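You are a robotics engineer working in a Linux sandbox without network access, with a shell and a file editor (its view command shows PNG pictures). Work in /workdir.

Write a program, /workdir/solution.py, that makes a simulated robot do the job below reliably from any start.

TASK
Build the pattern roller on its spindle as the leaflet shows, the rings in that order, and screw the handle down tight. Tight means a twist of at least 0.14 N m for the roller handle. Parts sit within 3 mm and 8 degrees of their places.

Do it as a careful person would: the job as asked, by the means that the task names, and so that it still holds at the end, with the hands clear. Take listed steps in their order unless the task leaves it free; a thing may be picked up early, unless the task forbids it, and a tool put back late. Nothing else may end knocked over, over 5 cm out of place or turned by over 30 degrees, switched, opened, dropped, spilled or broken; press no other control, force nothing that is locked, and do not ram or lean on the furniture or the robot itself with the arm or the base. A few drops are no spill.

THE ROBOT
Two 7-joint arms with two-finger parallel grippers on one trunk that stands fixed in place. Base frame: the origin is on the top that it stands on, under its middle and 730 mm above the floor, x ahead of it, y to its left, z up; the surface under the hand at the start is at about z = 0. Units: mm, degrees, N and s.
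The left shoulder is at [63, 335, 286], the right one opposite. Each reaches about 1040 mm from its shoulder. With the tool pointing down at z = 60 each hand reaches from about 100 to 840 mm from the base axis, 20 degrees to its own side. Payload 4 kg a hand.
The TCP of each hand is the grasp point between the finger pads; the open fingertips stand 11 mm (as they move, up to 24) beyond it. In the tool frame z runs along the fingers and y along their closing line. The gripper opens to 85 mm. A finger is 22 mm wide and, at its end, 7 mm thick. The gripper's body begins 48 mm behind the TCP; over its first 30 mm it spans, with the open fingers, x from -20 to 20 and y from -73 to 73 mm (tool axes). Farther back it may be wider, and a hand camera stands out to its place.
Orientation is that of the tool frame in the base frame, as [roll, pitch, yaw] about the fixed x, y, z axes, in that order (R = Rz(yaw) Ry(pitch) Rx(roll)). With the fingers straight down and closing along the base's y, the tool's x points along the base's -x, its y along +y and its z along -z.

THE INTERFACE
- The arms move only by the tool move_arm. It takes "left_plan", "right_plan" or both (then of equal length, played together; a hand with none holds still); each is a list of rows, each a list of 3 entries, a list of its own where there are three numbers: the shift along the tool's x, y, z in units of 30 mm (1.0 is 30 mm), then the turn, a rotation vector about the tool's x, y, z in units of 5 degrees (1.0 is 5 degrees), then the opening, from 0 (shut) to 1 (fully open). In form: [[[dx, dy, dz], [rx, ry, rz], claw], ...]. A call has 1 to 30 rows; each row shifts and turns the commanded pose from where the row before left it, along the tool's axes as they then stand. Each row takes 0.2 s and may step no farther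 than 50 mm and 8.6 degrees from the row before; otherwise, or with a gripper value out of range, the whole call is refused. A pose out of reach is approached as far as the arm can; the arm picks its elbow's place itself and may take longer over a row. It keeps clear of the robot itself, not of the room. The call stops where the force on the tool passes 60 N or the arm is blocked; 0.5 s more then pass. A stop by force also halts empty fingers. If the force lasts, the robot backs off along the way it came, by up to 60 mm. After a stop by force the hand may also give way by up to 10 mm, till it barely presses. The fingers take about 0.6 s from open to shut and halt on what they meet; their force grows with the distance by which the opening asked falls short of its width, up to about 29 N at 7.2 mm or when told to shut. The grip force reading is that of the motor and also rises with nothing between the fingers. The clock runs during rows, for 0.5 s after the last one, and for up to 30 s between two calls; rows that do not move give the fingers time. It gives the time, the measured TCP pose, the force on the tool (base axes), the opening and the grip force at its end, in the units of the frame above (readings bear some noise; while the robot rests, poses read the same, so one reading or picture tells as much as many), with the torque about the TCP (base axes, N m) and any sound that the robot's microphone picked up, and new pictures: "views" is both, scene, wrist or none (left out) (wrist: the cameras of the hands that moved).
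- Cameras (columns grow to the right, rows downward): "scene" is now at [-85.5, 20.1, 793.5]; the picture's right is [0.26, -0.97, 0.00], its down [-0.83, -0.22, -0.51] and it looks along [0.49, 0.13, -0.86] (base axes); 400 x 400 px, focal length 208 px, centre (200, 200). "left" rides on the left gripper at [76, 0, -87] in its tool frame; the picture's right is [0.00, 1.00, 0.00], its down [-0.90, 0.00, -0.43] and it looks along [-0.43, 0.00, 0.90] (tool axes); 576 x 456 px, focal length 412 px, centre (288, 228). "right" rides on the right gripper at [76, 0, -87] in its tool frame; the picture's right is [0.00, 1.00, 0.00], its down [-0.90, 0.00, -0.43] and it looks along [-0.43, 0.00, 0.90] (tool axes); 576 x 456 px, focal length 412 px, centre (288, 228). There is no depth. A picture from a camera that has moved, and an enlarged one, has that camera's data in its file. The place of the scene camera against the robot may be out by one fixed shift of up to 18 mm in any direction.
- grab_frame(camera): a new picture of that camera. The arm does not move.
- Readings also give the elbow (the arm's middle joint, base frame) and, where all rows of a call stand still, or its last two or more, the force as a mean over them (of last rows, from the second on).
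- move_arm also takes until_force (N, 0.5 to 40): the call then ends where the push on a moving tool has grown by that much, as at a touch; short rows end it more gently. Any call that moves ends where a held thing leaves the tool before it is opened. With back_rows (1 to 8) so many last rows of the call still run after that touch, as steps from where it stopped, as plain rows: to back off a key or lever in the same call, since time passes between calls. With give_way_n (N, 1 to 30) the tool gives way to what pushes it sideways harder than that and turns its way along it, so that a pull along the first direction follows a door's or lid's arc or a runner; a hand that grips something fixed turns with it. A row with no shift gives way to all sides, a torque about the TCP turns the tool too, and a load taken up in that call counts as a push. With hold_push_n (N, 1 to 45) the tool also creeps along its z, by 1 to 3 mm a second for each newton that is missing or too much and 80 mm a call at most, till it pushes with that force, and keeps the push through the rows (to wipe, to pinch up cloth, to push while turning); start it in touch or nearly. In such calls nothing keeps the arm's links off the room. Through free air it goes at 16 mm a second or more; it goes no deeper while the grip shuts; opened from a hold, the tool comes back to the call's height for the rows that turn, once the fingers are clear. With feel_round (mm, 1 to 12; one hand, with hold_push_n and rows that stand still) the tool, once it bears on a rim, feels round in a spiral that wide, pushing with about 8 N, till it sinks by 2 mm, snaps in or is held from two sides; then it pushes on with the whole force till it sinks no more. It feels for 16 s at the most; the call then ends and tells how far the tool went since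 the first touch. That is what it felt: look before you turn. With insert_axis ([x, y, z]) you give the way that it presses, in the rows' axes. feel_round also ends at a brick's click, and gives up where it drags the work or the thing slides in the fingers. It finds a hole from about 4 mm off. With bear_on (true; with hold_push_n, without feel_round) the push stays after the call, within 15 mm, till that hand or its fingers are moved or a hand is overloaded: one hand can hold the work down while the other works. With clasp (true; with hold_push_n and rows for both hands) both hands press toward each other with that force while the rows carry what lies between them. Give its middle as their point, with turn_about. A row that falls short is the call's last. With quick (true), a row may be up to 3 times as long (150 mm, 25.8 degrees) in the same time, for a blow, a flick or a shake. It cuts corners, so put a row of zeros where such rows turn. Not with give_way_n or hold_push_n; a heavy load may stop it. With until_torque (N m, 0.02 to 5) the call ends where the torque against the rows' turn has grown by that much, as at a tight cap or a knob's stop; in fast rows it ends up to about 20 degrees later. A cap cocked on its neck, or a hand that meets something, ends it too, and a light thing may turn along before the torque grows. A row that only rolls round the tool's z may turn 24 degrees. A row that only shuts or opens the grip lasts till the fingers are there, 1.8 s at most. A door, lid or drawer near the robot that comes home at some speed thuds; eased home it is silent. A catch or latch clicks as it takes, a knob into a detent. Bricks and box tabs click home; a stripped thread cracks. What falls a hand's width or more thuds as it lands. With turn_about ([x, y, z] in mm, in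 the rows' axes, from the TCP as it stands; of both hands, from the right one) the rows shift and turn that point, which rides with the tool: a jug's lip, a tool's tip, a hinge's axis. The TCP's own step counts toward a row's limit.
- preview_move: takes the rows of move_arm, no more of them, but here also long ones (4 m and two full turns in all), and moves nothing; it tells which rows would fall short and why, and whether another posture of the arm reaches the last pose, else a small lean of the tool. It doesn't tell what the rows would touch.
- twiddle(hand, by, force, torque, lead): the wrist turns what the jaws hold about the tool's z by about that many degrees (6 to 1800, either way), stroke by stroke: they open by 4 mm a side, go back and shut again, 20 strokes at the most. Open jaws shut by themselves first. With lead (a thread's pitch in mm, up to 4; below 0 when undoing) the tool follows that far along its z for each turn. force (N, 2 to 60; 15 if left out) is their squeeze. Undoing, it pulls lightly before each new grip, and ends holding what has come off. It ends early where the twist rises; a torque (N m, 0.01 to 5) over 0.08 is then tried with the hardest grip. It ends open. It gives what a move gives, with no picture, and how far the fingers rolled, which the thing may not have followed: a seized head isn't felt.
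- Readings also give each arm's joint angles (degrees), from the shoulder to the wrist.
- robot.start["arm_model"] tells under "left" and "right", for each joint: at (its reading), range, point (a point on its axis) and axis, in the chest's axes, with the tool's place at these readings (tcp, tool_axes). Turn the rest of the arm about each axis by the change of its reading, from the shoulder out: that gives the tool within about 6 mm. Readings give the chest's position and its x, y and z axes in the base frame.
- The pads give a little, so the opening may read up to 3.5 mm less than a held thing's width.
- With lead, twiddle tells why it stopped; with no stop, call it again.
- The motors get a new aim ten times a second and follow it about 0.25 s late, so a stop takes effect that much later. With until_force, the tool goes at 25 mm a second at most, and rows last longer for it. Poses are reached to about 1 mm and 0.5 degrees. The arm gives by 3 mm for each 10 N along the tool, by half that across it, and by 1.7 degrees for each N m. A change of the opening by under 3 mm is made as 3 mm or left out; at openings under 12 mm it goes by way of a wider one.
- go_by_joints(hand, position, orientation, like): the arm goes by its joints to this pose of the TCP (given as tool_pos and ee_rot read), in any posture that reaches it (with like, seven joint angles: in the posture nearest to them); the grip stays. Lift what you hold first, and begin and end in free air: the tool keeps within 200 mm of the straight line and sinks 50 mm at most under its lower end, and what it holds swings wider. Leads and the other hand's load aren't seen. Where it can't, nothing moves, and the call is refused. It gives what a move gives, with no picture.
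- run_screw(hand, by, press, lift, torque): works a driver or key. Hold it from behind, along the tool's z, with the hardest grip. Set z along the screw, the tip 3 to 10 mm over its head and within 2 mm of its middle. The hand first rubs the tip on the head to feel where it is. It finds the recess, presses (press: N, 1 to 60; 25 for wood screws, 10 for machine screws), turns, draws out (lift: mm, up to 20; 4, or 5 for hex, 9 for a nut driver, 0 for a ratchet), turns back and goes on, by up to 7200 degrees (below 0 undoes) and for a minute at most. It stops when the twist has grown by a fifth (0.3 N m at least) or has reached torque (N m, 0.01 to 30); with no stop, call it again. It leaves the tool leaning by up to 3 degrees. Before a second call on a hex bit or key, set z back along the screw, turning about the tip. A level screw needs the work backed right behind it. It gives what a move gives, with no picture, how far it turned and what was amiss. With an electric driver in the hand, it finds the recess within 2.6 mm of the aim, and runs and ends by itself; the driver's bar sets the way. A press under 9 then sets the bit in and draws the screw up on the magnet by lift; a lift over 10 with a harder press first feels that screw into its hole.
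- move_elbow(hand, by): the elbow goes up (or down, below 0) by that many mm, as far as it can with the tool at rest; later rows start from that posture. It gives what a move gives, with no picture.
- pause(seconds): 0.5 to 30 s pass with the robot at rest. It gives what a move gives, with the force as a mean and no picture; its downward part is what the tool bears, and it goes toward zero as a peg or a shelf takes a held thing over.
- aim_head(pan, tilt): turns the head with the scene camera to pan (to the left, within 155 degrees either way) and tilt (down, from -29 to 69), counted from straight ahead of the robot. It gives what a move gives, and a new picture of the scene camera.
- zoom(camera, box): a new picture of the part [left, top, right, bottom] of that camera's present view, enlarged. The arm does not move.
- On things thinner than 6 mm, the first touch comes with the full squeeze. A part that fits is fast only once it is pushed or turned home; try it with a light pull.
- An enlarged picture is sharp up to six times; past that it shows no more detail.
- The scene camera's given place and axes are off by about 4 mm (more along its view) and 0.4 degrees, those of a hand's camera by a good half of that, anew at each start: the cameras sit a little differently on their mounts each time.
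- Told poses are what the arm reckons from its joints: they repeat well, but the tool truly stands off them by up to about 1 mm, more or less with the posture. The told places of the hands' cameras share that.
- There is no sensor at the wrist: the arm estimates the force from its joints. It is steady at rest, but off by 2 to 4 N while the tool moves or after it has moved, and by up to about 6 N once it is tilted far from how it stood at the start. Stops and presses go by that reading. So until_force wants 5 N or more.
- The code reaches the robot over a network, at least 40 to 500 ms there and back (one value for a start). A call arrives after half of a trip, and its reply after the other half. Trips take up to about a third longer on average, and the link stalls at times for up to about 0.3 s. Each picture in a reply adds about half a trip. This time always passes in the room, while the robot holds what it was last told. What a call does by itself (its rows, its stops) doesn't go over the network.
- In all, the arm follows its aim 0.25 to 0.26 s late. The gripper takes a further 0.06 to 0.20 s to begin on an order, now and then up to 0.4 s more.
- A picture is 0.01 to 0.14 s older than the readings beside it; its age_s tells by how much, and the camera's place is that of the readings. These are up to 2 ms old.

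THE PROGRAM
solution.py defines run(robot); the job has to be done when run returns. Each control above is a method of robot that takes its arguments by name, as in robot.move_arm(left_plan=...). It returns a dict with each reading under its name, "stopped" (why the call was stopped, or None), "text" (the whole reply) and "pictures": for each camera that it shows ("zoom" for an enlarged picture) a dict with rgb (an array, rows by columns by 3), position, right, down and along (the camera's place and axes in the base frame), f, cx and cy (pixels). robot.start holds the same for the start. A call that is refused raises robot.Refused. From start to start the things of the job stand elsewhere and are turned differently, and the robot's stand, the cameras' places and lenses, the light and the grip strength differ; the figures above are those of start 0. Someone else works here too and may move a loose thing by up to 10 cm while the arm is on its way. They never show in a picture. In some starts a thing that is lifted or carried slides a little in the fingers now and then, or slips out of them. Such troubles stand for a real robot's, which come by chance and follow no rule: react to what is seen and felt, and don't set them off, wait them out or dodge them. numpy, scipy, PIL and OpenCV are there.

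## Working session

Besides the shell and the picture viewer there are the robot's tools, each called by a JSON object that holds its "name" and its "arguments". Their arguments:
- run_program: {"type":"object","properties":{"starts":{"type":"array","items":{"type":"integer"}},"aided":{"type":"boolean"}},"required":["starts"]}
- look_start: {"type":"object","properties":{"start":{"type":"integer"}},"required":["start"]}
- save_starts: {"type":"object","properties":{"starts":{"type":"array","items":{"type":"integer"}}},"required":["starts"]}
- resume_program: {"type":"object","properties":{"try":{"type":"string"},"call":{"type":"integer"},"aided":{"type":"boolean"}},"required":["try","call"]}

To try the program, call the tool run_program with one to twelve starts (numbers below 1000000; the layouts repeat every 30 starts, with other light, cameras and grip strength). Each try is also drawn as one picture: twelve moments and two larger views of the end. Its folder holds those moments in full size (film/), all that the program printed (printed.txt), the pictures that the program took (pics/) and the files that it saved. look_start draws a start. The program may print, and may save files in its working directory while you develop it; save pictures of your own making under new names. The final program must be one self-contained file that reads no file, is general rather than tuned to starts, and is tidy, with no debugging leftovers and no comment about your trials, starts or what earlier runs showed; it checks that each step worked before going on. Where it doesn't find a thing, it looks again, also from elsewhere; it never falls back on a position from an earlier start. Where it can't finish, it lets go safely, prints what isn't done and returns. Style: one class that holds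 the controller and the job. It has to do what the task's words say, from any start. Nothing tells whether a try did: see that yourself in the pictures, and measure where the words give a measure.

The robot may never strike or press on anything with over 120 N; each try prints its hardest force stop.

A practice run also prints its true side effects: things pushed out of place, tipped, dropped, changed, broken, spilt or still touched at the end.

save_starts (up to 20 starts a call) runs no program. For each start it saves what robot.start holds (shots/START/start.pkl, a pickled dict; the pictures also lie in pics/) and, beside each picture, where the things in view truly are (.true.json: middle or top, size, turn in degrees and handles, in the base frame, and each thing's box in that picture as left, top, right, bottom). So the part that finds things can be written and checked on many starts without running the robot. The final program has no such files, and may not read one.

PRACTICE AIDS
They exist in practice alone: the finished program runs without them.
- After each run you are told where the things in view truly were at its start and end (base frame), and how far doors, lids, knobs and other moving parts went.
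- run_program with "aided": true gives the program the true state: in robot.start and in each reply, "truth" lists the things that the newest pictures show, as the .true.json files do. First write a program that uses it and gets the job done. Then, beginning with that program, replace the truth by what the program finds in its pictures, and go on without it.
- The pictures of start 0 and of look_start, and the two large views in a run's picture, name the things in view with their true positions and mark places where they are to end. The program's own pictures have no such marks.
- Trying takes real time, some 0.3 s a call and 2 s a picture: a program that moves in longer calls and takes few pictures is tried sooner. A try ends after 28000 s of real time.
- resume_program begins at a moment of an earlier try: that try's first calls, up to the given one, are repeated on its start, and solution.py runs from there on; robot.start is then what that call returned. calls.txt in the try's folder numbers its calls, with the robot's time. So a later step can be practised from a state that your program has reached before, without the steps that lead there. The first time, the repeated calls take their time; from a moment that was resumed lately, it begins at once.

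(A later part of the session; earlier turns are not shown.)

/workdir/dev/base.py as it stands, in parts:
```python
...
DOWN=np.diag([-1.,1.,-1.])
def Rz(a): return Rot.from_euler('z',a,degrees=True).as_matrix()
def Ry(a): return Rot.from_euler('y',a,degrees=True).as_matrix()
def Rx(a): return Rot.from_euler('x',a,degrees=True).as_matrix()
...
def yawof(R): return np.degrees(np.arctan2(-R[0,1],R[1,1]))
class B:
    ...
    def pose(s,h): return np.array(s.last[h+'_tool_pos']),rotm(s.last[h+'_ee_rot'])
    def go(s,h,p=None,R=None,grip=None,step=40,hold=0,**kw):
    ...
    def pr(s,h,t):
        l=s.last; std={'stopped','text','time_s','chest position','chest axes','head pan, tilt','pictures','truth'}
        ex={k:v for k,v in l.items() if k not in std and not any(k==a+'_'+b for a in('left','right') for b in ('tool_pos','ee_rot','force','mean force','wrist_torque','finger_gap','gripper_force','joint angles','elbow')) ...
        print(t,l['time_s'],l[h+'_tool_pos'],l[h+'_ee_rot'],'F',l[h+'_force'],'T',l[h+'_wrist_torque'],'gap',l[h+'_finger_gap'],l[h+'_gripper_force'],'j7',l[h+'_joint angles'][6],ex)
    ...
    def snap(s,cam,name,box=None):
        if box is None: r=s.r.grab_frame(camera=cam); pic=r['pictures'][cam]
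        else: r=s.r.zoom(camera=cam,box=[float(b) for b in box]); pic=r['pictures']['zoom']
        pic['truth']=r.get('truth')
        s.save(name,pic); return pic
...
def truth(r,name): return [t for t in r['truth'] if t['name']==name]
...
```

{"name": "resume_program", "arguments": {"try": "runs/007_start4", "call": 142, "aided": true}}

```text
start 4: the program ran to its end; ended at 339 s after 38 calls; force stops 0; side effects: none; picture: runs/010_start4/film.png
truly, at the start (base frame, mm): blue guide ring middle [303.0, -163.0, 17.0], turned 93.0 degrees; leaf pattern ring middle [314.0, 197.0, 20.0], turned -84.0 degrees; daisy pattern ring middle [227.0, -24.0, 20.0], turned 61.0 degrees; wave pattern ring middle [423.0, 56.0, 20.0], turned 158.0 degrees; leaf pattern ring middle [339.0, -87.0, 20.0], turned 20.0 degrees; daisy pattern ring middle [343.0, 122.0, 20.0], turned -90.0 degrees; wave pattern ring middle [283.0, 89.0, 20.0], turned -94.0 degrees; blue guide ring middle [393.0, 316.0, 5.0], turned 34.0 degrees; brass collar middle [433.0, 122.0, 17.0], turned -90.0 degrees; roller handle middle [466.0, -41.0, 24.0], turned 135.0 degrees; roller spindle middle [343.0, 25.0, 121.0], turned -90.0 degrees; green guide ring middle [433.0, -155.0, 17.0], turned -90.0 degrees; pattern roller ware board middle [343.0, 25.0, 34.0], turned -90.0 degrees; green guide ring middle [433.0, 205.0, 17.0], turned -90.0 degrees
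truly, at the end (base frame, mm): blue guide ring middle [343.0, 25.0, 96.0], turned 90.0 degrees; leaf pattern ring middle [343.0, 25.0, 108.0], turned -90.0 degrees; daisy pattern ring middle [343.0, 25.0, 123.0], turned 91.0 degrees; wave pattern ring middle [343.0, 25.0, 138.0], turned -180.0 degrees; leaf pattern ring middle [343.0, 25.0, 153.0], turned -1.0 degrees; daisy pattern ring middle [343.0, 25.0, 168.0], turned -90.0 degrees; wave pattern ring middle [343.0, 25.0, 183.0], turned -90.0 degrees; blue guide ring middle [343.0, 25.0, 195.0], turned -1.0 degrees; brass collar middle [344.0, 25.0, 205.0], turned -90.0 degrees; roller handle middle [445.0, 121.0, 24.0], turned -149.0 degrees; roller spindle middle [343.0, 25.0, 121.0], turned -90.0 degrees; pattern roller ware board middle [343.0, 25.0, 34.0], turned -90.0 degrees; green guide ring middle [433.0, 205.0, 17.0], turned -90.0 degrees; green guide ring middle [433.0, -155.0, 17.0], turned -90.0 degrees
shut 297.2 [400.3, 26.7, 386.8] [180.0, 44.9, 89.9] F [1.1, 1.1, -0.6] T [0.12, -0.25, 0.37] gap 24.0 37.6 j7 -86.4 {}
 297.2 [400.0, -10.8, 370.7] [179.9, -44.8, 90.2] F [-0.3, -0.2, -0.8] T [0.13, 0.02, -0.51] gap 24.0 37.8 j7 93.8 {}
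rel 299.0 [400.2, 26.7, 386.7] [-179.9, 44.9, 89.9] F [1.1, 1.3, -0.6] T [-0.06, -0.23, 0.02] gap 24.0 37.4 j7 -86.4 {}
jgo 303.8 [329.8, -350.6, 379.9] [-179.9, -0.1, 90.1] F [0.2, 1.6, -0.1] T [-0.08, -0.02, -0.11] gap 49.6 0.0 j7 94.2 {}
    like [-4. -6.  0. 99. -0. 87. 94.] [-0.1, -6.0, 4.0, 98.7, 0.3, 87.4, 94.2]
jgo 307.5 [342.9, 24.3, 347.0] [-180.0, 0.2, 0.2] F [-1.0, 0.0, -1.8] T [-0.01, -0.29, 0.08] gap 24.0 38.0 j7 -47.5 {}
    like [ 47.  14.   0.  83.   0.  83. -47.] [45.5, 14.5, -1.9, 82.3, 0.3, 83.4, -47.5]
hover 307.5 [342.9, 24.3, 347.0] [-180.0, 0.2, 0.2] F [-1.0, 0.0, -1.8] T [-0.01, -0.29, 0.08] gap 24.0 38.0 j7 -47.5 {}
[{'name': 'roller handle', 'centre': [349.0, 24.0, 311.0], 'size': [24.0, 24.0, 68.0], 'yaw': -180.0, 'tilt': 8, 'foot_top_z': [275.0, 346.0]}]
near 309.3 [343.2, 25.2, 300.9] [179.9, 0.2, 0.2] F [-1.0, -0.8, -1.5] T [-0.01, -0.32, -0.05] gap 24.0 37.8 j7 -47.5 {}
[{'name': 'roller handle', 'centre': [350.0, 25.0, 265.0], 'size': [24.0, 24.0, 68.0], 'yaw': -180.0, 'tilt': 8, 'foot_top_z': [229.0, 300.0]}]
STOP stopped in row 6 (left hand): the force on the tool changed by as much as was asked; the commanded pose now lies on the row's line, as far along as the tool got
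touch 311.7 [343.4, 24.8, 294.6] [-180.0, 0.2, 0.2] F [-2.2, 0.7, 0.2] T [-0.09, -0.38, -0.02] gap 24.0 38.1 j7 -47.6 {'stopped in row 6 (left hand)': "the force on the tool changed by as much as was asked; the commanded pose now lies on the row's line, as far along as the tool got"}
[{'name': 'roller handle', 'centre': [350.0, 25.0, 258.0], 'size': [24.0, 24.0, 68.0], 'yaw': -180.0, 'tilt': 8, 'foot_top_z': [223.0, 294.0]}]
tw 335.8 [343.8, 25.4, 291.4] [179.8, 0.3, -80.1] F [0.4, -0.2, -1.1] T [-0.02, -0.01, 0.04] gap 0.0 30.0 j7 22.0 {'heard': 'thud', 'fingers rolled': 260.0, 'strokes': 2}
[{'name': 'roller handle', 'centre': [445.0, 121.0, 24.0], 'size': [24.0, 24.0, 68.0], 'yaw': -149.0, 'tilt': 90, 'foot_top_z': [12.0, 36.0]}]
tw 338.6 [343.8, 25.4, 291.4] [179.8, 0.3, -80.1] F [0.4, -0.3, -1.1] T [-0.01, -0.02, 0.04] gap 0.0 30.7 j7 22.0 {'fingers rolled': 0.0, 'strokes': 0}
[{'name': 'roller handle', 'centre': [445.0, 121.0, 24.0], 'size': [24.0, 24.0, 68.0], 'yaw': -149.0, 'tilt': 90, 'foot_top_z': [12.0, 36.0]}]
```

```bash
cd /workdir; d=$(ls -d runs/*/ | tail -1); echo $d; cut -c1-330 $d/printed.txt | head -16 | grep -v like; python - $d <<'EOF'
import cv2,numpy as np,sys
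d=sys.argv[1]
a=[cv2.resize(cv2.imread(f'{d}/h_{n}.png'),(576,456)) for n in ('above','held','pre','pre2','at','at_r','scz','hover','touch')]
cv2.imwrite('pics/m.png',np.vstack([np.hstack(a[i:i+3]) for i in (0,3,6)]))
EOF
```

```text
runs/010_start4/
jgo 241.9 [330.1, 300.1, 379.8] [179.9, -0.1, 90.0] F [1.4, -0.6, -0.7] T [0.07, 0.15, 0.01] gap 44.0 0.0 j7 -96.5 {}
jgo 258.2 [379.8, -300.4, 399.2] [179.8, 0.0, 134.8] F [-0.6, -0.8, 0.4] T [0.1, -0.29, -0.16] gap 56.4 0.1 j7 129.6 {}
jgo 261.8 [465.7, -41.9, 314.6] [-180.0, -0.1, 135.0] F [-0.4, -1.0, -1.2] T [0.26, -0.12, -0.11] gap 56.4 0.1 j7 98.7 {}
zero 263.0 [465.9, -41.5, 313.8] [-179.9, -0.2, 135.0] F [-0.6, -0.3, -1.0] T [0.08, -0.19, -0.09] gap 40.4 0.1 j7 98.7 {}
down 267.6 [465.7, -41.8, 38.7] [-179.9, -0.2, 135.0] F [0.7, -0.6, 0.0] T [0.27, 0.1, -0.12] gap 40.4 0.1 j7 98.7 {}
shut 269.0 [465.8, -42.0, 39.2] [-179.9, -0.2, 135.0] F [0.6, -1.2, 0.2] T [0.35, 0.08, -0.16] gap 24.0 38.1 j7 98.7 {}
jgo 275.3 [399.5, -11.0, 370.8] [-180.0, -44.9, 89.8] F [-1.1, 0.5, -1.4] T [0.23, -0.1, -0.28] gap 24.0 37.8 j7 94.0 {}
present 275.3 [399.5, -11.0, 370.8] [-180.0, -44.9, 89.8] F [-1.1, 0.5, -1.4] T [0.23, -0.1, -0.28] gap 24.0 37.8 j7 94.0 {}
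jgo 278.6 [399.9, 99.2, 458.6] [-179.9, 44.9, 89.9] F [0.4, -1.0, -1.2] T [0.13, -0.18, 0.03] gap 44.0 0.1 j7 -87.4 {}
pre 279.5 [399.7, 99.3, 458.7] [180.0, 44.9, 89.9] F [0.3, -1.0, -1.1] T [0.13, -0.19, 0.04] gap 44.0 0.0 j7 -87.4 {}
flip 285.8 [399.8, -11.2, 370.9] [-178.7, 44.9, -88.2] F [-1.5, -0.2, -0.4] T [0.23, -0.19, -0.36] gap 24.0 37.9 j7 -83.4 {}
```

View /workdir/pics/m.png

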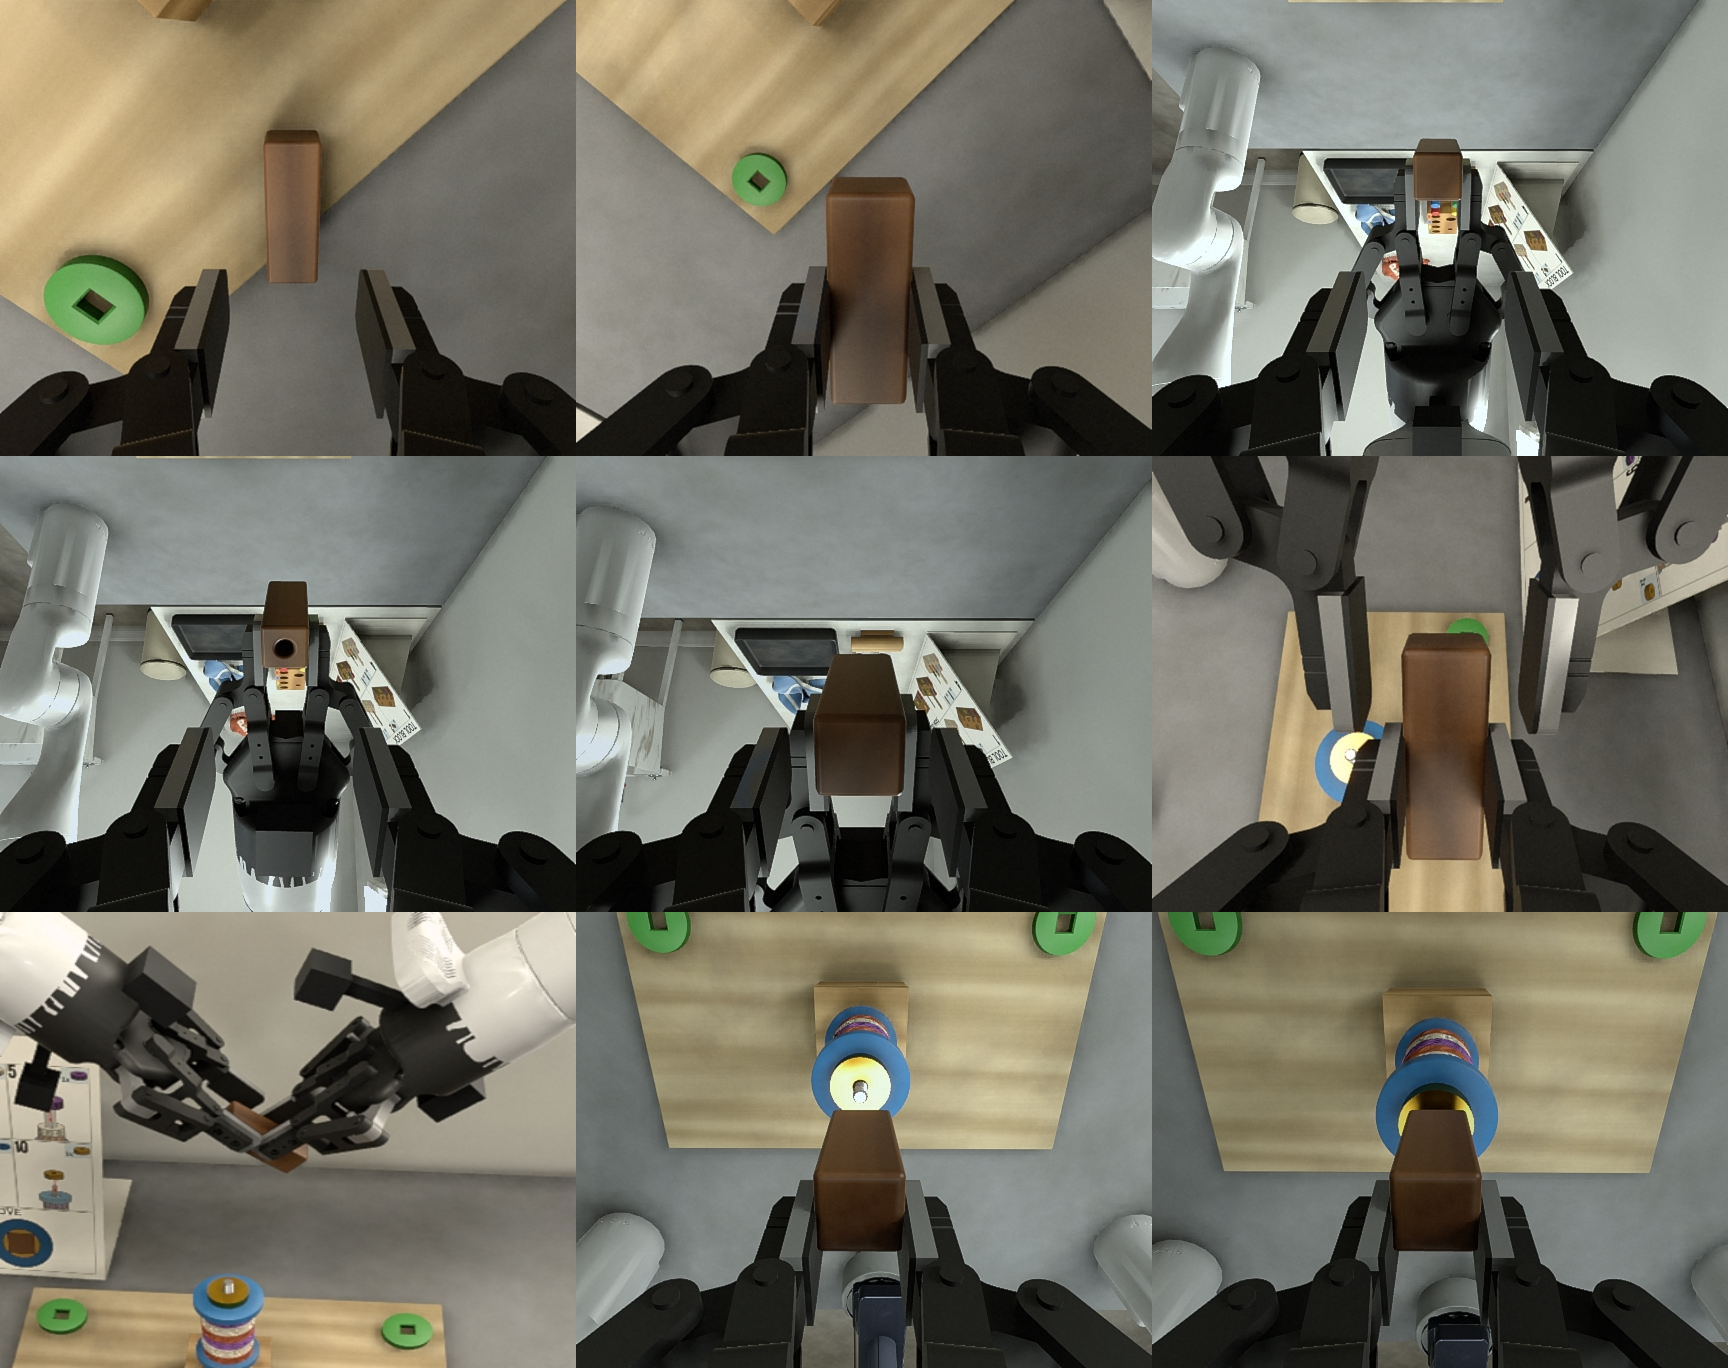

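```bash
cd /workdir && sed -n 168,180p runs/010_start4/calls.txt
cat > dev/e6.py <<'EOF'
def run(robot):
    b=B(robot); g='left'; b.grip[g]=0
    sp=np.array([343,25,0.])
    def tr(n):
        p=b.snap(g,n); t=truth(p,'roller handle')[0]; print('      ',t['centre'],t['yaw'],t['tilt'],t['foot_top_z'],[(q['centre'],q['yaw'],q['tilt']) for q in truth(p,'roller spindle')])
    b.cmd[g]=(np.array([343,25,346.9]),Rz(180)@DOWN)
    R=Ry(8)@Rz(180)@DOWN
    foot=np.array([6.1+34*np.sin(np.radians(8)),0,36+33.7])
    b.go(g,sp+[0,0,230]-R@foot,R,hold=1);b.pr(g,'near');tr('near')
    b.go(g,sp+[0,0,208]-R@foot,step=2,until_force=8);b.pr(g,'touch');tr('touch')
    for i in range(3):
        p,R=b.cmd[g]; f=p+R@foot
        n=12; rows=[]
        for k in range(n):
            R2=Rz(-7.5)@R; f2=f-[0,0,1.25/48]; p2=f2-R2@foot
            rows.append([list(R.T@(p2-p)/30),list(Rot.from_matrix(R.T@R2).as_rotvec(degrees=True)/5),0]); p,R,f=p2,R2,f2
        b.last=robot.move_arm(left_plan=rows); b.cmd[g]=(p,R); b.pr(g,'turn');tr('turn%d'%i)
        if i==1: break
    b.go(g,grip=.5,hold=2);b.pr(g,'open');tr('open')
    b.go(g,sp+[0,0,285],Rz(0)@DOWN,hold=1);b.pr(g,'centred');tr('centred')
    b.go(g,None,Rz(90)@DOWN,hold=1);b.pr(g,'centred');tr('centred2')
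    for i in range(4):
        b.last=robot.twiddle(hand=g,by=1500,lead=1.25,torque=0.25);b.pr(g,'tw');b.cmd[g]=b.pose(g);tr('tw%d'%i)
EOF
cat dev/base.py dev/e6.py > solution.py
```

```text
168 299.0 s move_arm
169 300.6 s move_arm
170 303.8 s go_by_joints
171 307.5 s go_by_joints
172 307.8 s grab_frame
173 309.3 s move_arm
174 309.6 s grab_frame
175 311.7 s move_arm
176 312.0 s grab_frame
177 335.8 s twiddle
178 336.1 s grab_frame
179 338.6 s twiddle
180 338.8 s grab_frame
```

{"name": "resume_program", "arguments": {"try": "runs/010_start4", "call": 172, "aided": true}}

```text
start 4: the program ran to its end; ended at 340 s after 22 calls; force stops 0; side effects: none; picture: runs/011_start4/film.png
truly, at the start (base frame, mm): blue guide ring middle [303.0, -163.0, 17.0], turned 93.0 degrees; leaf pattern ring middle [314.0, 197.0, 20.0], turned -84.0 degrees; daisy pattern ring middle [227.0, -24.0, 20.0], turned 61.0 degrees; wave pattern ring middle [423.0, 56.0, 20.0], turned 158.0 degrees; leaf pattern ring middle [339.0, -87.0, 20.0], turned 20.0 degrees; daisy pattern ring middle [343.0, 122.0, 20.0], turned -90.0 degrees; wave pattern ring middle [283.0, 89.0, 20.0], turned -94.0 degrees; blue guide ring middle [393.0, 316.0, 5.0], turned 34.0 degrees; brass collar middle [433.0, 122.0, 17.0], turned -90.0 degrees; roller handle middle [466.0, -41.0, 24.0], turned 135.0 degrees; roller spindle middle [343.0, 25.0, 121.0], turned -90.0 degrees; green guide ring middle [433.0, -155.0, 17.0], turned -90.0 degrees; pattern roller ware board middle [343.0, 25.0, 34.0], turned -90.0 degrees; green guide ring middle [433.0, 205.0, 17.0], turned -90.0 degrees
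truly, at the end (base frame, mm): blue guide ring middle [343.0, 25.0, 96.0], turned 90.0 degrees; leaf pattern ring middle [343.0, 25.0, 108.0], turned -90.0 degrees; daisy pattern ring middle [343.0, 25.0, 123.0], turned 91.0 degrees; wave pattern ring middle [343.0, 25.0, 138.0], turned -180.0 degrees; leaf pattern ring middle [343.0, 25.0, 153.0], turned -1.0 degrees; daisy pattern ring middle [343.0, 25.0, 168.0], turned -90.0 degrees; blue guide ring middle [343.0, 25.0, 195.0], turned -1.0 degrees; brass collar middle [344.0, 25.0, 205.0], turned -90.0 degrees; roller spindle middle [343.0, 25.0, 121.0], turned -90.0 degrees; pattern roller ware board middle [343.0, 25.0, 34.0], turned -90.0 degrees; green guide ring middle [433.0, 205.0, 17.0], turned -90.0 degrees; green guide ring middle [433.0, -155.0, 17.0], turned -90.0 degrees
5 (left hand): the force on the tool changed by as much as was asked; the commanded pose now lies on the row's line, as far along as the tool got
touch 313.2 [342.6, 24.2, 298.8] [180.0, 7.8, -0.1] F [-1.2, 0.8, -0.2] T [-0.13, -0.28, 0.02] gap 24.0 37.6 j7 -42.6 {'stopped in row 5 (left hand)': "the force on the tool changed by as much as was asked; the commanded pose now lies on the row's line, as far along as the tool got"}
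       [339.0, 24.0, 260.0] 180.0 8 [225.0, 296.0] [([343.0, 25.0, 121.0], -90.0, 0)]
turn 316.9 [343.6, 26.3, 298.9] [179.9, 7.9, -90.1] F [-0.7, -0.2, 1.9] T [-0.14, -0.18, 0.03] gap 24.0 37.8 j7 32.2 {}
       [343.0, 30.0, 260.0] 90.0 8 [225.0, 296.0] [([343.0, 25.0, 121.0], -90.0, 0)]
turn 320.5 [344.8, 25.3, 298.6] [180.0, 7.9, -179.9] F [-1.3, -1.1, -0.4] T [0.06, -0.44, 0.08] gap 24.0 37.7 j7 115.8 {}
       [348.0, 25.0, 260.0] 0.0 8 [225.0, 296.0] [([343.0, 25.0, 121.0], -90.0, 0)]
open 322.6 [344.8, 25.2, 298.6] [180.0, 7.9, -179.8] F [-1.2, -1.0, -0.4] T [0.07, -0.43, 0.08] gap 42.8 0.1 j7 115.6 {'heard': 'thud, thud, thud'}
       [695.0, 26.0, 12.0] 180.0 90 [0.0, 24.0] [([343.0, 25.0, 121.0], -90.0, 0)]
centred 324.4 [343.0, 25.7, 285.9] [-179.9, -0.2, -179.8] F [0.9, -0.8, -0.6] T [0.17, 0.01, 0.03] gap 42.8 0.0 j7 120.3 {}
       [695.0, 26.0, 12.0] 180.0 90 [0.0, 24.0] [([343.0, 25.0, 121.0], -90.0, 0)]
centred 328.2 [343.0, 25.7, 286.0] [179.8, 0.0, -89.8] F [0.6, 0.8, -1.0] T [-0.08, 0.12, 0.01] gap 42.8 0.1 j7 36.7 {}
       [695.0, 26.0, 12.0] 180.0 90 [0.0, 24.0] [([343.0, 25.0, 121.0], -90.0, 0)]
tw 331.2 [343.0, 25.8, 285.9] [179.8, 0.0, -89.8] F [0.5, 0.9, -1.1] T [-0.09, 0.11, 0.01] gap 0.0 30.9 j7 36.7 {'fingers rolled': 0.0, 'strokes': 0}
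       [695.0, 26.0, 12.0] 180.0 90 [0.0, 24.0] [([343.0, 25.0, 121.0], -90.0, 0)]
tw 333.9 [343.0, 25.8, 285.9] [179.8, 0.0, -89.8] F [0.5, 0.9, -1.1] T [-0.1, 0.12, 0.01] gap 0.0 30.0 j7 36.7 {'fingers rolled': 0.0, 'strokes': 0}
       [695.0, 26.0, 12.0] 180.0 90 [0.0, 24.0] [([343.0, 25.0, 121.0], -90.0, 0)]
tw 336.7 [343.0, 25.8, 285.9] [179.8, 0.0, -89.8] F [0.6, 0.9, -1.1] T [-0.09, 0.12, 0.01] gap 0.0 30.0 j7 36.7 {'fingers rolled': 0.0, 'strokes': 0}
       [695.0, 26.0, 12.0] 180.0 90 [0.0, 24.0] [([343.0, 25.0, 121.0], -90.0, 0)]
tw 339.4 [343.0, 25.8, 285.9] [179.8, 0.0, -89.8] F [0.5, 0.9, -1.1] T [-0.09, 0.11, 0.01] gap 0.0 30.6 j7 36.7 {'fingers rolled': 0.0, 'strokes': 0}
       [695.0, 26.0, 12.0] 180.0 90 [0.0, 24.0] [([343.0, 25.0, 121.0], -90.0, 0)]
```

```bash
cd /workdir; d=$(ls -d runs/*/ | tail -1); echo $d; cut -c1-400 $d/printed.txt | head -14
```

```text
runs/011_start4/
near 311.1 [342.2, 25.2, 301.0] [180.0, 7.9, -0.1] F [-1.2, 0.3, -0.3] T [-0.04, -0.31, 0.02] gap 24.0 38.0 j7 -42.5 {}
       [339.0, 25.0, 262.0] 180.0 8 [227.0, 298.0] [([343.0, 25.0, 121.0], -90.0, 0)]
STOP stopped in row 5 (left hand): the force on the tool changed by as much as was asked; the commanded pose now lies on the row's line, as far along as the tool got
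touch 313.2 [342.6, 24.2, 298.8] [180.0, 7.8, -0.1] F [-1.2, 0.8, -0.2] T [-0.13, -0.28, 0.02] gap 24.0 37.6 j7 -42.6 {'stopped in row 5 (left hand)': "the force on the tool changed by as much as was asked; the commanded pose now lies on the row's line, as far along as the tool got"}
       [339.0, 24.0, 260.0] 180.0 8 [225.0, 296.0] [([343.0, 25.0, 121.0], -90.0, 0)]
turn 316.9 [343.6, 26.3, 298.9] [179.9, 7.9, -90.1] F [-0.7, -0.2, 1.9] T [-0.14, -0.18, 0.03] gap 24.0 37.8 j7 32.2 {}
       [343.0, 30.0, 260.0] 90.0 8 [225.0, 296.0] [([343.0, 25.0, 121.0], -90.0, 0)]
turn 320.5 [344.8, 25.3, 298.6] [180.0, 7.9, -179.9] F [-1.3, -1.1, -0.4] T [0.06, -0.44, 0.08] gap 24.0 37.7 j7 115.8 {}
       [348.0, 25.0, 260.0] 0.0 8 [225.0, 296.0] [([343.0, 25.0, 121.0], -90.0, 0)]
open 322.6 [344.8, 25.2, 298.6] [180.0, 7.9, -179.8] F [-1.2, -1.0, -0.4] T [0.07, -0.43, 0.08] gap 42.8 0.1 j7 115.6 {'heard': 'thud, thud, thud'}
       [695.0, 26.0, 12.0] 180.0 90 [0.0, 24.0] [([343.0, 25.0, 121.0], -90.0, 0)]
centred 324.4 [343.0, 25.7, 285.9] [-179.9, -0.2, -179.8] F [0.9, -0.8, -0.6] T [0.17, 0.01, 0.03] gap 42.8 0.0 j7 120.3 {}
       [695.0, 26.0, 12.0] 180.0 90 [0.0, 24.0] [([343.0, 25.0, 121.0], -90.0, 0)]
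centred 328.2 [343.0, 25.7, 286.0] [179.8, 0.0, -89.8] F [0.6, 0.8, -1.0] T [-0.08, 0.12, 0.01] gap 42.8 0.1 j7 36.7 {}
```

```bash
cd /workdir && cat > dev/e6.py <<'EOF'
def run(robot):
    b=B(robot); g='left'; b.grip[g]=0
    sp=np.array([343,25,0.])
    def tr(n):
        p=b.snap(g,n); t=truth(p,'roller handle')[0]; print('      ',t['centre'],t['yaw'],t['tilt'],t['foot_top_z'],[(q['centre'],q['yaw'],q['tilt']) for q in truth(p,'roller spindle')]); return t
    b.cmd[g]=(np.array([343,25,346.9]),Rz(180)@DOWN)
    t=tr('hover'); p,R=b.pose(g)
    if t['tilt']>2: return
    foot=R.T@(np.array(t['centre'])-[0,0,34]-p); foot[1]=0; print(foot)
    R=Rz(180)@DOWN
    b.go(g,sp+[0,0,230]-R@foot,R,hold=1);b.pr(g,'near');tr('near')
    b.go(g,sp+[0,0,208]-R@foot,step=2,until_force=8);b.pr(g,'touch');tr('touch')
    for i in range(2):
        b.last=robot.move_arm(left_plan=[[[0,0,0],[0,0,3],0]]*6,hold_push_n=5);b.pr(g,'turn');tr('turn%d'%i)
    b.cmd[g]=b.pose(g)
    b.go(g,b.cmd[g][0]+[0,0,4],step=1,until_force=8);b.pr(g,'pull');tr('pull')
    b.go(g,b.cmd[g][0]-[0,0,2],step=1);b.pr(g,'back')
    b.go(g,grip=.5,hold=2);b.pr(g,'open');tr('open')
    b.go(g,sp+[0,0,280],Rz(90)@DOWN,hold=1);b.pr(g,'centred');tr('centred')
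    b.go(g,None,Rz(180)@DOWN,hold=1);b.pr(g,'centred');tr('centred2')
    for i in range(4):
        b.last=robot.twiddle(hand=g,by=1500,lead=1.25,torque=0.25);b.pr(g,'tw');b.cmd[g]=b.pose(g);tr('tw%d'%i)
EOF
cat dev/base.py dev/e6.py > solution.py
```

```text
(no output)
```

{"name": "resume_program", "arguments": {"try": "runs/010_start4", "call": 172, "aided": true}}

```text
start 4: the program ran to its end; ended at 493 s after 26 calls; force stops 0; side effects: none; picture: runs/012_start4/film.png
truly, at the start (base frame, mm): blue guide ring middle [303.0, -163.0, 17.0], turned 93.0 degrees; leaf pattern ring middle [314.0, 197.0, 20.0], turned -84.0 degrees; daisy pattern ring middle [227.0, -24.0, 20.0], turned 61.0 degrees; wave pattern ring middle [423.0, 56.0, 20.0], turned 158.0 degrees; leaf pattern ring middle [339.0, -87.0, 20.0], turned 20.0 degrees; daisy pattern ring middle [343.0, 122.0, 20.0], turned -90.0 degrees; wave pattern ring middle [283.0, 89.0, 20.0], turned -94.0 degrees; blue guide ring middle [393.0, 316.0, 5.0], turned 34.0 degrees; brass collar middle [433.0, 122.0, 17.0], turned -90.0 degrees; roller handle middle [466.0, -41.0, 24.0], turned 135.0 degrees; roller spindle middle [343.0, 25.0, 121.0], turned -90.0 degrees; green guide ring middle [433.0, -155.0, 17.0], turned -90.0 degrees; pattern roller ware board middle [343.0, 25.0, 34.0], turned -90.0 degrees; green guide ring middle [433.0, 205.0, 17.0], turned -90.0 degrees
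truly, at the end (base frame, mm): blue guide ring middle [343.0, 26.0, 96.0], turned 89.0 degrees; leaf pattern ring middle [343.0, 25.0, 108.0], turned -91.0 degrees; daisy pattern ring middle [343.0, 25.0, 123.0], turned 91.0 degrees; wave pattern ring middle [343.0, 25.0, 138.0], turned 180.0 degrees; leaf pattern ring middle [343.0, 26.0, 153.0], turned -1.0 degrees; daisy pattern ring middle [343.0, 25.0, 168.0], turned -91.0 degrees; blue guide ring middle [343.0, 25.0, 196.0], turned -1.0 degrees; brass collar middle [344.0, 25.0, 206.0], turned -90.0 degrees; roller handle middle [343.0, 25.0, 245.0], turned 142.0 degrees; pattern roller ware board middle [343.0, 25.0, 34.0], turned -90.0 degrees; green guide ring middle [433.0, 205.0, 17.0], turned -90.0 degrees; green guide ring middle [433.0, -155.0, 17.0], turned -90.0 degrees
0, 0)]
STOP stopped in row 10 (left hand): the force on the tool changed by as much as was asked; the commanded pose now lies on the row's line, as far along as the tool got
touch 314.8 [341.3, 24.7, 289.4] [-179.9, 0.2, 0.1] F [-1.0, 1.2, -0.4] T [-0.08, -0.21, 0.05] gap 24.0 37.8 j7 -47.8 {'stopped in row 10 (left hand)': "the force on the tool changed by as much as was asked; the commanded pose now lies on the row's line, as far along as the tool got"}
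       [343.0, 25.0, 251.0] -180.0 0 [217.0, 285.0] []
turn 318.4 [341.8, 25.9, 289.2] [-179.7, 0.2, -89.8] F [1.8, 1.1, 4.0] T [0.29, 0.01, -0.03] gap 24.0 37.9 j7 37.0 {}
       [342.0, 24.0, 251.0] 90.0 0 [217.0, 285.0] []
turn 322.0 [342.3, 24.4, 288.9] [179.9, 0.6, -179.8] F [2.5, 1.5, 3.6] T [0.07, -0.21, 0.07] gap 24.0 37.4 j7 120.2 {}
       [341.0, 25.0, 250.0] 0.0 1 [216.0, 285.0] []
pull 324.0 [341.8, 24.7, 289.2] [179.9, 0.7, -179.7] F [3.0, 0.7, -1.6] T [-0.01, -0.32, 0.07] gap 24.0 38.1 j7 120.1 {}
       [340.0, 25.0, 251.0] 0.0 1 [216.0, 285.0] []
back 325.7 [341.3, 24.5, 289.2] [179.8, 0.8, -179.7] F [3.2, 1.0, 0.5] T [0.05, -0.33, 0.07] gap 24.0 37.6 j7 119.9 {}
open 327.3 [341.3, 24.4, 287.8] [179.9, 0.1, 179.9] F [-1.4, -0.2, -0.1] T [0.01, -0.27, 0.08] gap 42.8 0.1 j7 120.7 {}
       [343.0, 25.0, 250.0] 0.0 0 [216.0, 284.0] []
centred 331.1 [341.6, 25.6, 276.9] [179.5, -0.1, -90.2] F [-0.2, -0.4, -1.4] T [0.11, -0.17, 0.06] gap 42.8 0.1 j7 37.5 {}
       [343.0, 25.0, 250.0] 0.0 0 [216.0, 284.0] []
centred 334.9 [341.8, 25.5, 276.7] [179.9, 0.5, -0.2] F [1.7, 1.9, -0.7] T [-0.37, 0.12, 0.07] gap 42.8 0.1 j7 -47.5 {}
       [343.0, 25.0, 250.0] 0.0 0 [216.0, 284.0] []
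tw 398.8 [344.5, 25.3, 273.9] [179.9, 0.4, 99.9] F [0.4, 0.6, -0.8] T [-0.08, 0.0, 0.11] gap 35.6 0.1 j7 174.8 {'fingers rolled': 980.0, 'strokes': 6}
       [343.0, 25.0, 247.0] 100.0 0 [213.0, 281.0] []
tw 468.2 [343.9, 26.7, 272.0] [-179.6, -0.2, -110.8] F [1.5, -0.1, -1.5] T [-0.05, 0.15, -0.04] gap 35.6 0.0 j7 50.7 {'fingers rolled': 630.0, 'strokes': 6}
       [343.0, 25.0, 245.0] 159.0 0 [211.0, 279.0] []
tw 480.1 [344.1, 26.9, 272.0] [-179.7, -0.3, -119.1] F [1.2, -0.3, -1.7] T [0.11, -0.03, -0.07] gap 35.6 0.1 j7 58.6 {'fingers rolled': 2.0, 'strokes': 2}
       [343.0, 25.0, 245.0] 151.0 0 [211.0, 279.0] []
tw 492.2 [344.3, 26.8, 271.9] [-179.9, -0.3, -128.3] F [0.9, 1.3, 0.8] T [-0.19, -0.01, 0.01] gap 35.6 0.0 j7 66.9 {'fingers rolled': 2.0, 'strokes': 2}
       [343.0, 25.0, 245.0] 142.0 0 [211.0, 279.0] []
```

```bash
cd /workdir; d=$(ls -d runs/*/ | tail -1); echo $d; cut -c1-400 $d/printed.txt | head -12
```

```text
runs/012_start4/
       [345.0, 25.0, 308.0] -180.0 0 [274.0, 342.0] [([343.0, 25.0, 121.0], -90.0, 0)]
[ 1.95410907  0.         72.79386056]
near 311.6 [341.1, 24.7, 302.7] [-179.9, 0.2, 0.0] F [-0.6, 0.9, -1.5] T [-0.15, -0.25, 0.05] gap 24.0 38.1 j7 -47.7 {}
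       [343.0, 25.0, 264.0] -180.0 0 [230.0, 298.0] [([343.0, 25.0, 121.0], -90.0, 0)]
STOP stopped in row 10 (left hand): the force on the tool changed by as much as was asked; the commanded pose now lies on the row's line, as far along as the tool got
touch 314.8 [341.3, 24.7, 289.4] [-179.9, 0.2, 0.1] F [-1.0, 1.2, -0.4] T [-0.08, -0.21, 0.05] gap 24.0 37.8 j7 -47.8 {'stopped in row 10 (left hand)': "the force on the tool changed by as much as was asked; the commanded pose now lies on the row's line, as far along as the tool got"}
       [343.0, 25.0, 251.0] -180.0 0 [217.0, 285.0] []
turn 318.4 [341.8, 25.9, 289.2] [-179.7, 0.2, -89.8] F [1.8, 1.1, 4.0] T [0.29, 0.01, -0.03] gap 24.0 37.9 j7 37.0 {}
       [342.0, 24.0, 251.0] 90.0 0 [217.0, 285.0] []
turn 322.0 [342.3, 24.4, 288.9] [179.9, 0.6, -179.8] F [2.5, 1.5, 3.6] T [0.07, -0.21, 0.07] gap 24.0 37.4 j7 120.2 {}
       [341.0, 25.0, 250.0] 0.0 1 [216.0, 285.0] []
pull 324.0 [341.8, 24.7, 289.2] [179.9, 0.7, -179.7] F [3.0, 0.7, -1.6] T [-0.01, -0.32, 0.07] gap 24.0 38.1 j7 120.1 {}
```

```bash
cd /workdir && sed -n 190,198p runs/012_start4/calls.txt; python - <<'EOF'
import pickle
for i in (0,1,2):
    r=pickle.load(open(f'/workdir/runs/012_start4/tw{i}.pkl','rb'))['reading']; print(repr(r['stopped']), [l for l in r['text'].split('\n') if not l.startswith(('left_','right_','chest','head'))])
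EOF
cat > dev/e7.py <<'EOF'
def run(robot):
    b=B(robot); g='left'
    sp=np.array([343,25,0.])
    def tr(n):
        p=b.snap(g,n); t=truth(p,'roller handle')[0]; print('      ',t['centre'],t['yaw'],t['tilt'],t['foot_top_z'],[(q['yaw']) for q in truth(p,'blue guide ring')]); return t
    b.go(g,grip=.55,hold=1)
    def back():
        b.go(g,grip=.55,hold=1)
        t=tr('a'); psi=(t['yaw']%90)+270
        b.go(g,sp+[0,0,273],Rz((psi+yawof(b.cmd[g][1])%360)/2)@DOWN); b.go(g,None,Rz(psi)@DOWN,hold=1); b.pr(g,'back')
        b.go(g,grip=0); b.pr(g,'shut')
    for k in range(4):
        back()
        b.last=robot.move_arm(left_plan=[[[0,0,1.25/36/30],[0,0,2],0]]*24,until_torque=0.1);b.pr(g,'turn'); print(b.last['stopped']); b.cmd[g]=b.pose(g)
        if b.last['stopped']: break
    tr('a')
    for k in range(40):
        b.last=robot.move_arm(left_plan=[[[0,0,0],[0,0,.6],0]]+[[[0,0,0],[0,0,0],0]]*2);b.pr(g,'step')
        if k%4==0: tr('b')
        if 'heard' in b.last or abs(b.last['left_wrist_torque'][2])>1.6: break
    tr('c')
EOF
cat dev/base.py dev/e7.py > solution.py
```

```text
190 335.2 s grab_frame
191 398.8 s twiddle
192 399.0 s grab_frame
193 468.2 s twiddle
194 468.5 s grab_frame
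195 480.1 s twiddle
196 480.4 s grab_frame
197 492.2 s twiddle
198 492.4 s grab_frame
None ['time_s: 398.8', 'fingers rolled: 980.0', 'strokes: 6']
'the twist at the wrist rose to the torque asked for' ['time_s: 468.2', 'fingers rolled: 630.0', 'strokes: 6', 'stopped: the twist at the wrist rose to the torque asked for']
'the twist at the wrist rose to the torque asked for' ['time_s: 480.1', 'fingers rolled: 2.0', 'strokes: 2', 'stopped: the twist at the wrist rose to the torque asked for']
```

{"name": "resume_program", "arguments": {"try": "runs/012_start4", "call": 192, "aided": true}}

```text
start 4: the program ran to its end; ended at 488 s after 71 calls; force stops 0; side effects: pin handle is still touched; picture: runs/013_start4/film.png
truly, at the start (base frame, mm): blue guide ring middle [303.0, -163.0, 17.0], turned 93.0 degrees; leaf pattern ring middle [314.0, 197.0, 20.0], turned -84.0 degrees; daisy pattern ring middle [227.0, -24.0, 20.0], turned 61.0 degrees; wave pattern ring middle [423.0, 56.0, 20.0], turned 158.0 degrees; leaf pattern ring middle [339.0, -87.0, 20.0], turned 20.0 degrees; daisy pattern ring middle [343.0, 122.0, 20.0], turned -90.0 degrees; wave pattern ring middle [283.0, 89.0, 20.0], turned -94.0 degrees; blue guide ring middle [393.0, 316.0, 5.0], turned 34.0 degrees; brass collar middle [433.0, 122.0, 17.0], turned -90.0 degrees; roller handle middle [466.0, -41.0, 24.0], turned 135.0 degrees; roller spindle middle [343.0, 25.0, 121.0], turned -90.0 degrees; green guide ring middle [433.0, -155.0, 17.0], turned -90.0 degrees; pattern roller ware board middle [343.0, 25.0, 34.0], turned -90.0 degrees; green guide ring middle [433.0, 205.0, 17.0], turned -90.0 degrees
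truly, at the end (base frame, mm): blue guide ring middle [339.0, 26.0, 96.0], turned 90.0 degrees; leaf pattern ring middle [339.0, 25.0, 109.0], turned -90.0 degrees; daisy pattern ring middle [339.0, 26.0, 124.0], turned 91.0 degrees; wave pattern ring middle [339.0, 25.0, 139.0], turned -180.0 degrees; leaf pattern ring middle [338.0, 25.0, 154.0], turned 0.0 degrees; daisy pattern ring middle [337.0, 25.0, 169.0], turned -90.0 degrees; blue guide ring middle [337.0, 26.0, 196.0], turned 0.0 degrees; brass collar middle [336.0, 26.0, 206.0], turned -89.0 degrees; roller handle middle [336.0, 26.0, 246.0], turned -111.0 degrees; pattern roller ware board middle [341.0, 25.0, 34.0], turned -90.0 degrees; green guide ring middle [431.0, 205.0, 17.0], turned -90.0 degrees; green guide ring middle [431.0, -155.0, 17.0], turned -90.0 degrees
0.6] T [0.06, -0.18, 0.08] gap 24.0 37.8 j7 170.2 {}
step 462.0 [342.7, 25.3, 272.8] [-179.8, 0.0, 81.2] F [1.3, 2.7, -0.9] T [0.07, -0.19, 0.01] gap 24.0 37.9 j7 172.9 {}
step 463.3 [343.0, 25.7, 272.8] [-179.7, 0.1, 78.4] F [0.9, 1.9, -0.7] T [0.1, -0.22, 0.06] gap 24.0 37.2 j7 175.5 {}
step 464.7 [342.8, 25.4, 272.8] [-179.8, 0.0, 75.2] F [1.3, 2.2, -0.8] T [0.07, -0.25, 0.04] gap 24.0 37.9 j7 175.3 {}
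       [343.0, 25.0, 246.0] -105.0 0 [212.0, 280.0] [88.0, -2.0]
step 466.6 [342.9, 24.8, 272.8] [-179.7, 0.0, 72.2] F [1.5, 3.5, 0.4] T [0.16, -0.25, 0.04] gap 24.0 37.2 j7 175.4 {}
step 467.9 [342.4, 25.1, 272.8] [-179.8, 0.1, 72.2] F [2.5, 2.2, 0.3] T [0.18, -0.34, 0.03] gap 24.0 38.4 j7 175.2 {}
step 469.3 [341.9, 25.4, 272.7] [179.9, 0.0, 71.7] F [1.3, 2.6, 0.4] T [0.01, -0.2, 0.07] gap 24.0 37.6 j7 175.4 {}
step 470.7 [341.2, 25.4, 272.6] [179.8, 0.0, 71.8] F [2.2, 2.5, 2.2] T [-0.04, -0.25, 0.06] gap 24.0 37.8 j7 175.2 {}
       [341.0, 25.0, 246.0] -108.0 0 [212.0, 280.0] [89.0, -1.0]
step 472.6 [340.7, 25.6, 272.7] [179.6, 0.1, 71.3] F [2.1, 1.6, 2.8] T [0.09, -0.44, 0.04] gap 24.0 37.8 j7 175.4 {}
step 473.9 [339.4, 26.0, 272.8] [179.3, 0.0, 71.3] F [2.7, 0.7, 2.7] T [0.23, -0.55, 0.06] gap 24.0 37.8 j7 175.1 {}
step 475.3 [339.3, 26.3, 272.8] [179.4, 0.2, 70.9] F [2.4, 0.5, 2.3] T [0.3, -0.65, 0.04] gap 24.0 37.8 j7 175.5 {}
step 476.7 [338.4, 26.1, 272.8] [179.1, 0.2, 70.5] F [4.0, 0.4, 3.6] T [0.34, -0.48, -0.01] gap 24.0 37.8 j7 175.6 {}
       [339.0, 26.0, 246.0] -109.0 1 [212.0, 281.0] [90.0, 0.0]
step 478.5 [338.1, 26.4, 272.8] [179.1, 0.2, 70.6] F [5.5, -0.2, 3.2] T [0.29, -0.47, -0.03] gap 24.0 37.8 j7 175.1 {}
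step 479.9 [338.1, 26.4, 272.8] [179.1, 0.3, 70.5] F [5.5, -0.1, 3.2] T [0.29, -0.47, -0.03] gap 24.0 38.0 j7 175.1 {}
step 481.3 [337.8, 26.4, 272.7] [178.9, 0.2, 70.1] F [7.8, 0.2, 5.7] T [0.24, -0.65, 0.01] gap 24.0 37.9 j7 175.4 {}
step 482.7 [337.7, 26.5, 272.7] [178.9, 0.2, 70.1] F [8.0, -0.5, 5.4] T [0.22, -0.64, 0.0] gap 24.0 38.3 j7 175.4 {}
       [338.0, 26.0, 246.0] -110.0 1 [212.0, 281.0] [90.0, 0.0]
step 484.5 [337.1, 26.9, 272.8] [178.7, 0.4, 69.8] F [10.4, -1.7, 4.9] T [0.24, -0.72, -0.02] gap 24.0 38.1 j7 175.4 {}
step 485.9 [337.1, 27.0, 272.9] [178.7, 0.4, 69.8] F [10.2, -1.3, 5.1] T [0.24, -0.71, -0.02] gap 24.0 37.9 j7 175.4 {}
step 487.3 [335.5, 26.9, 272.8] [178.8, 0.4, 69.2] F [9.5, 0.4, 6.4] T [-0.04, -0.56, -0.02] gap 24.0 38.3 j7 175.7 {}
       [336.0, 26.0, 246.0] -111.0 1 [212.0, 281.0] [90.0, 0.0]
```

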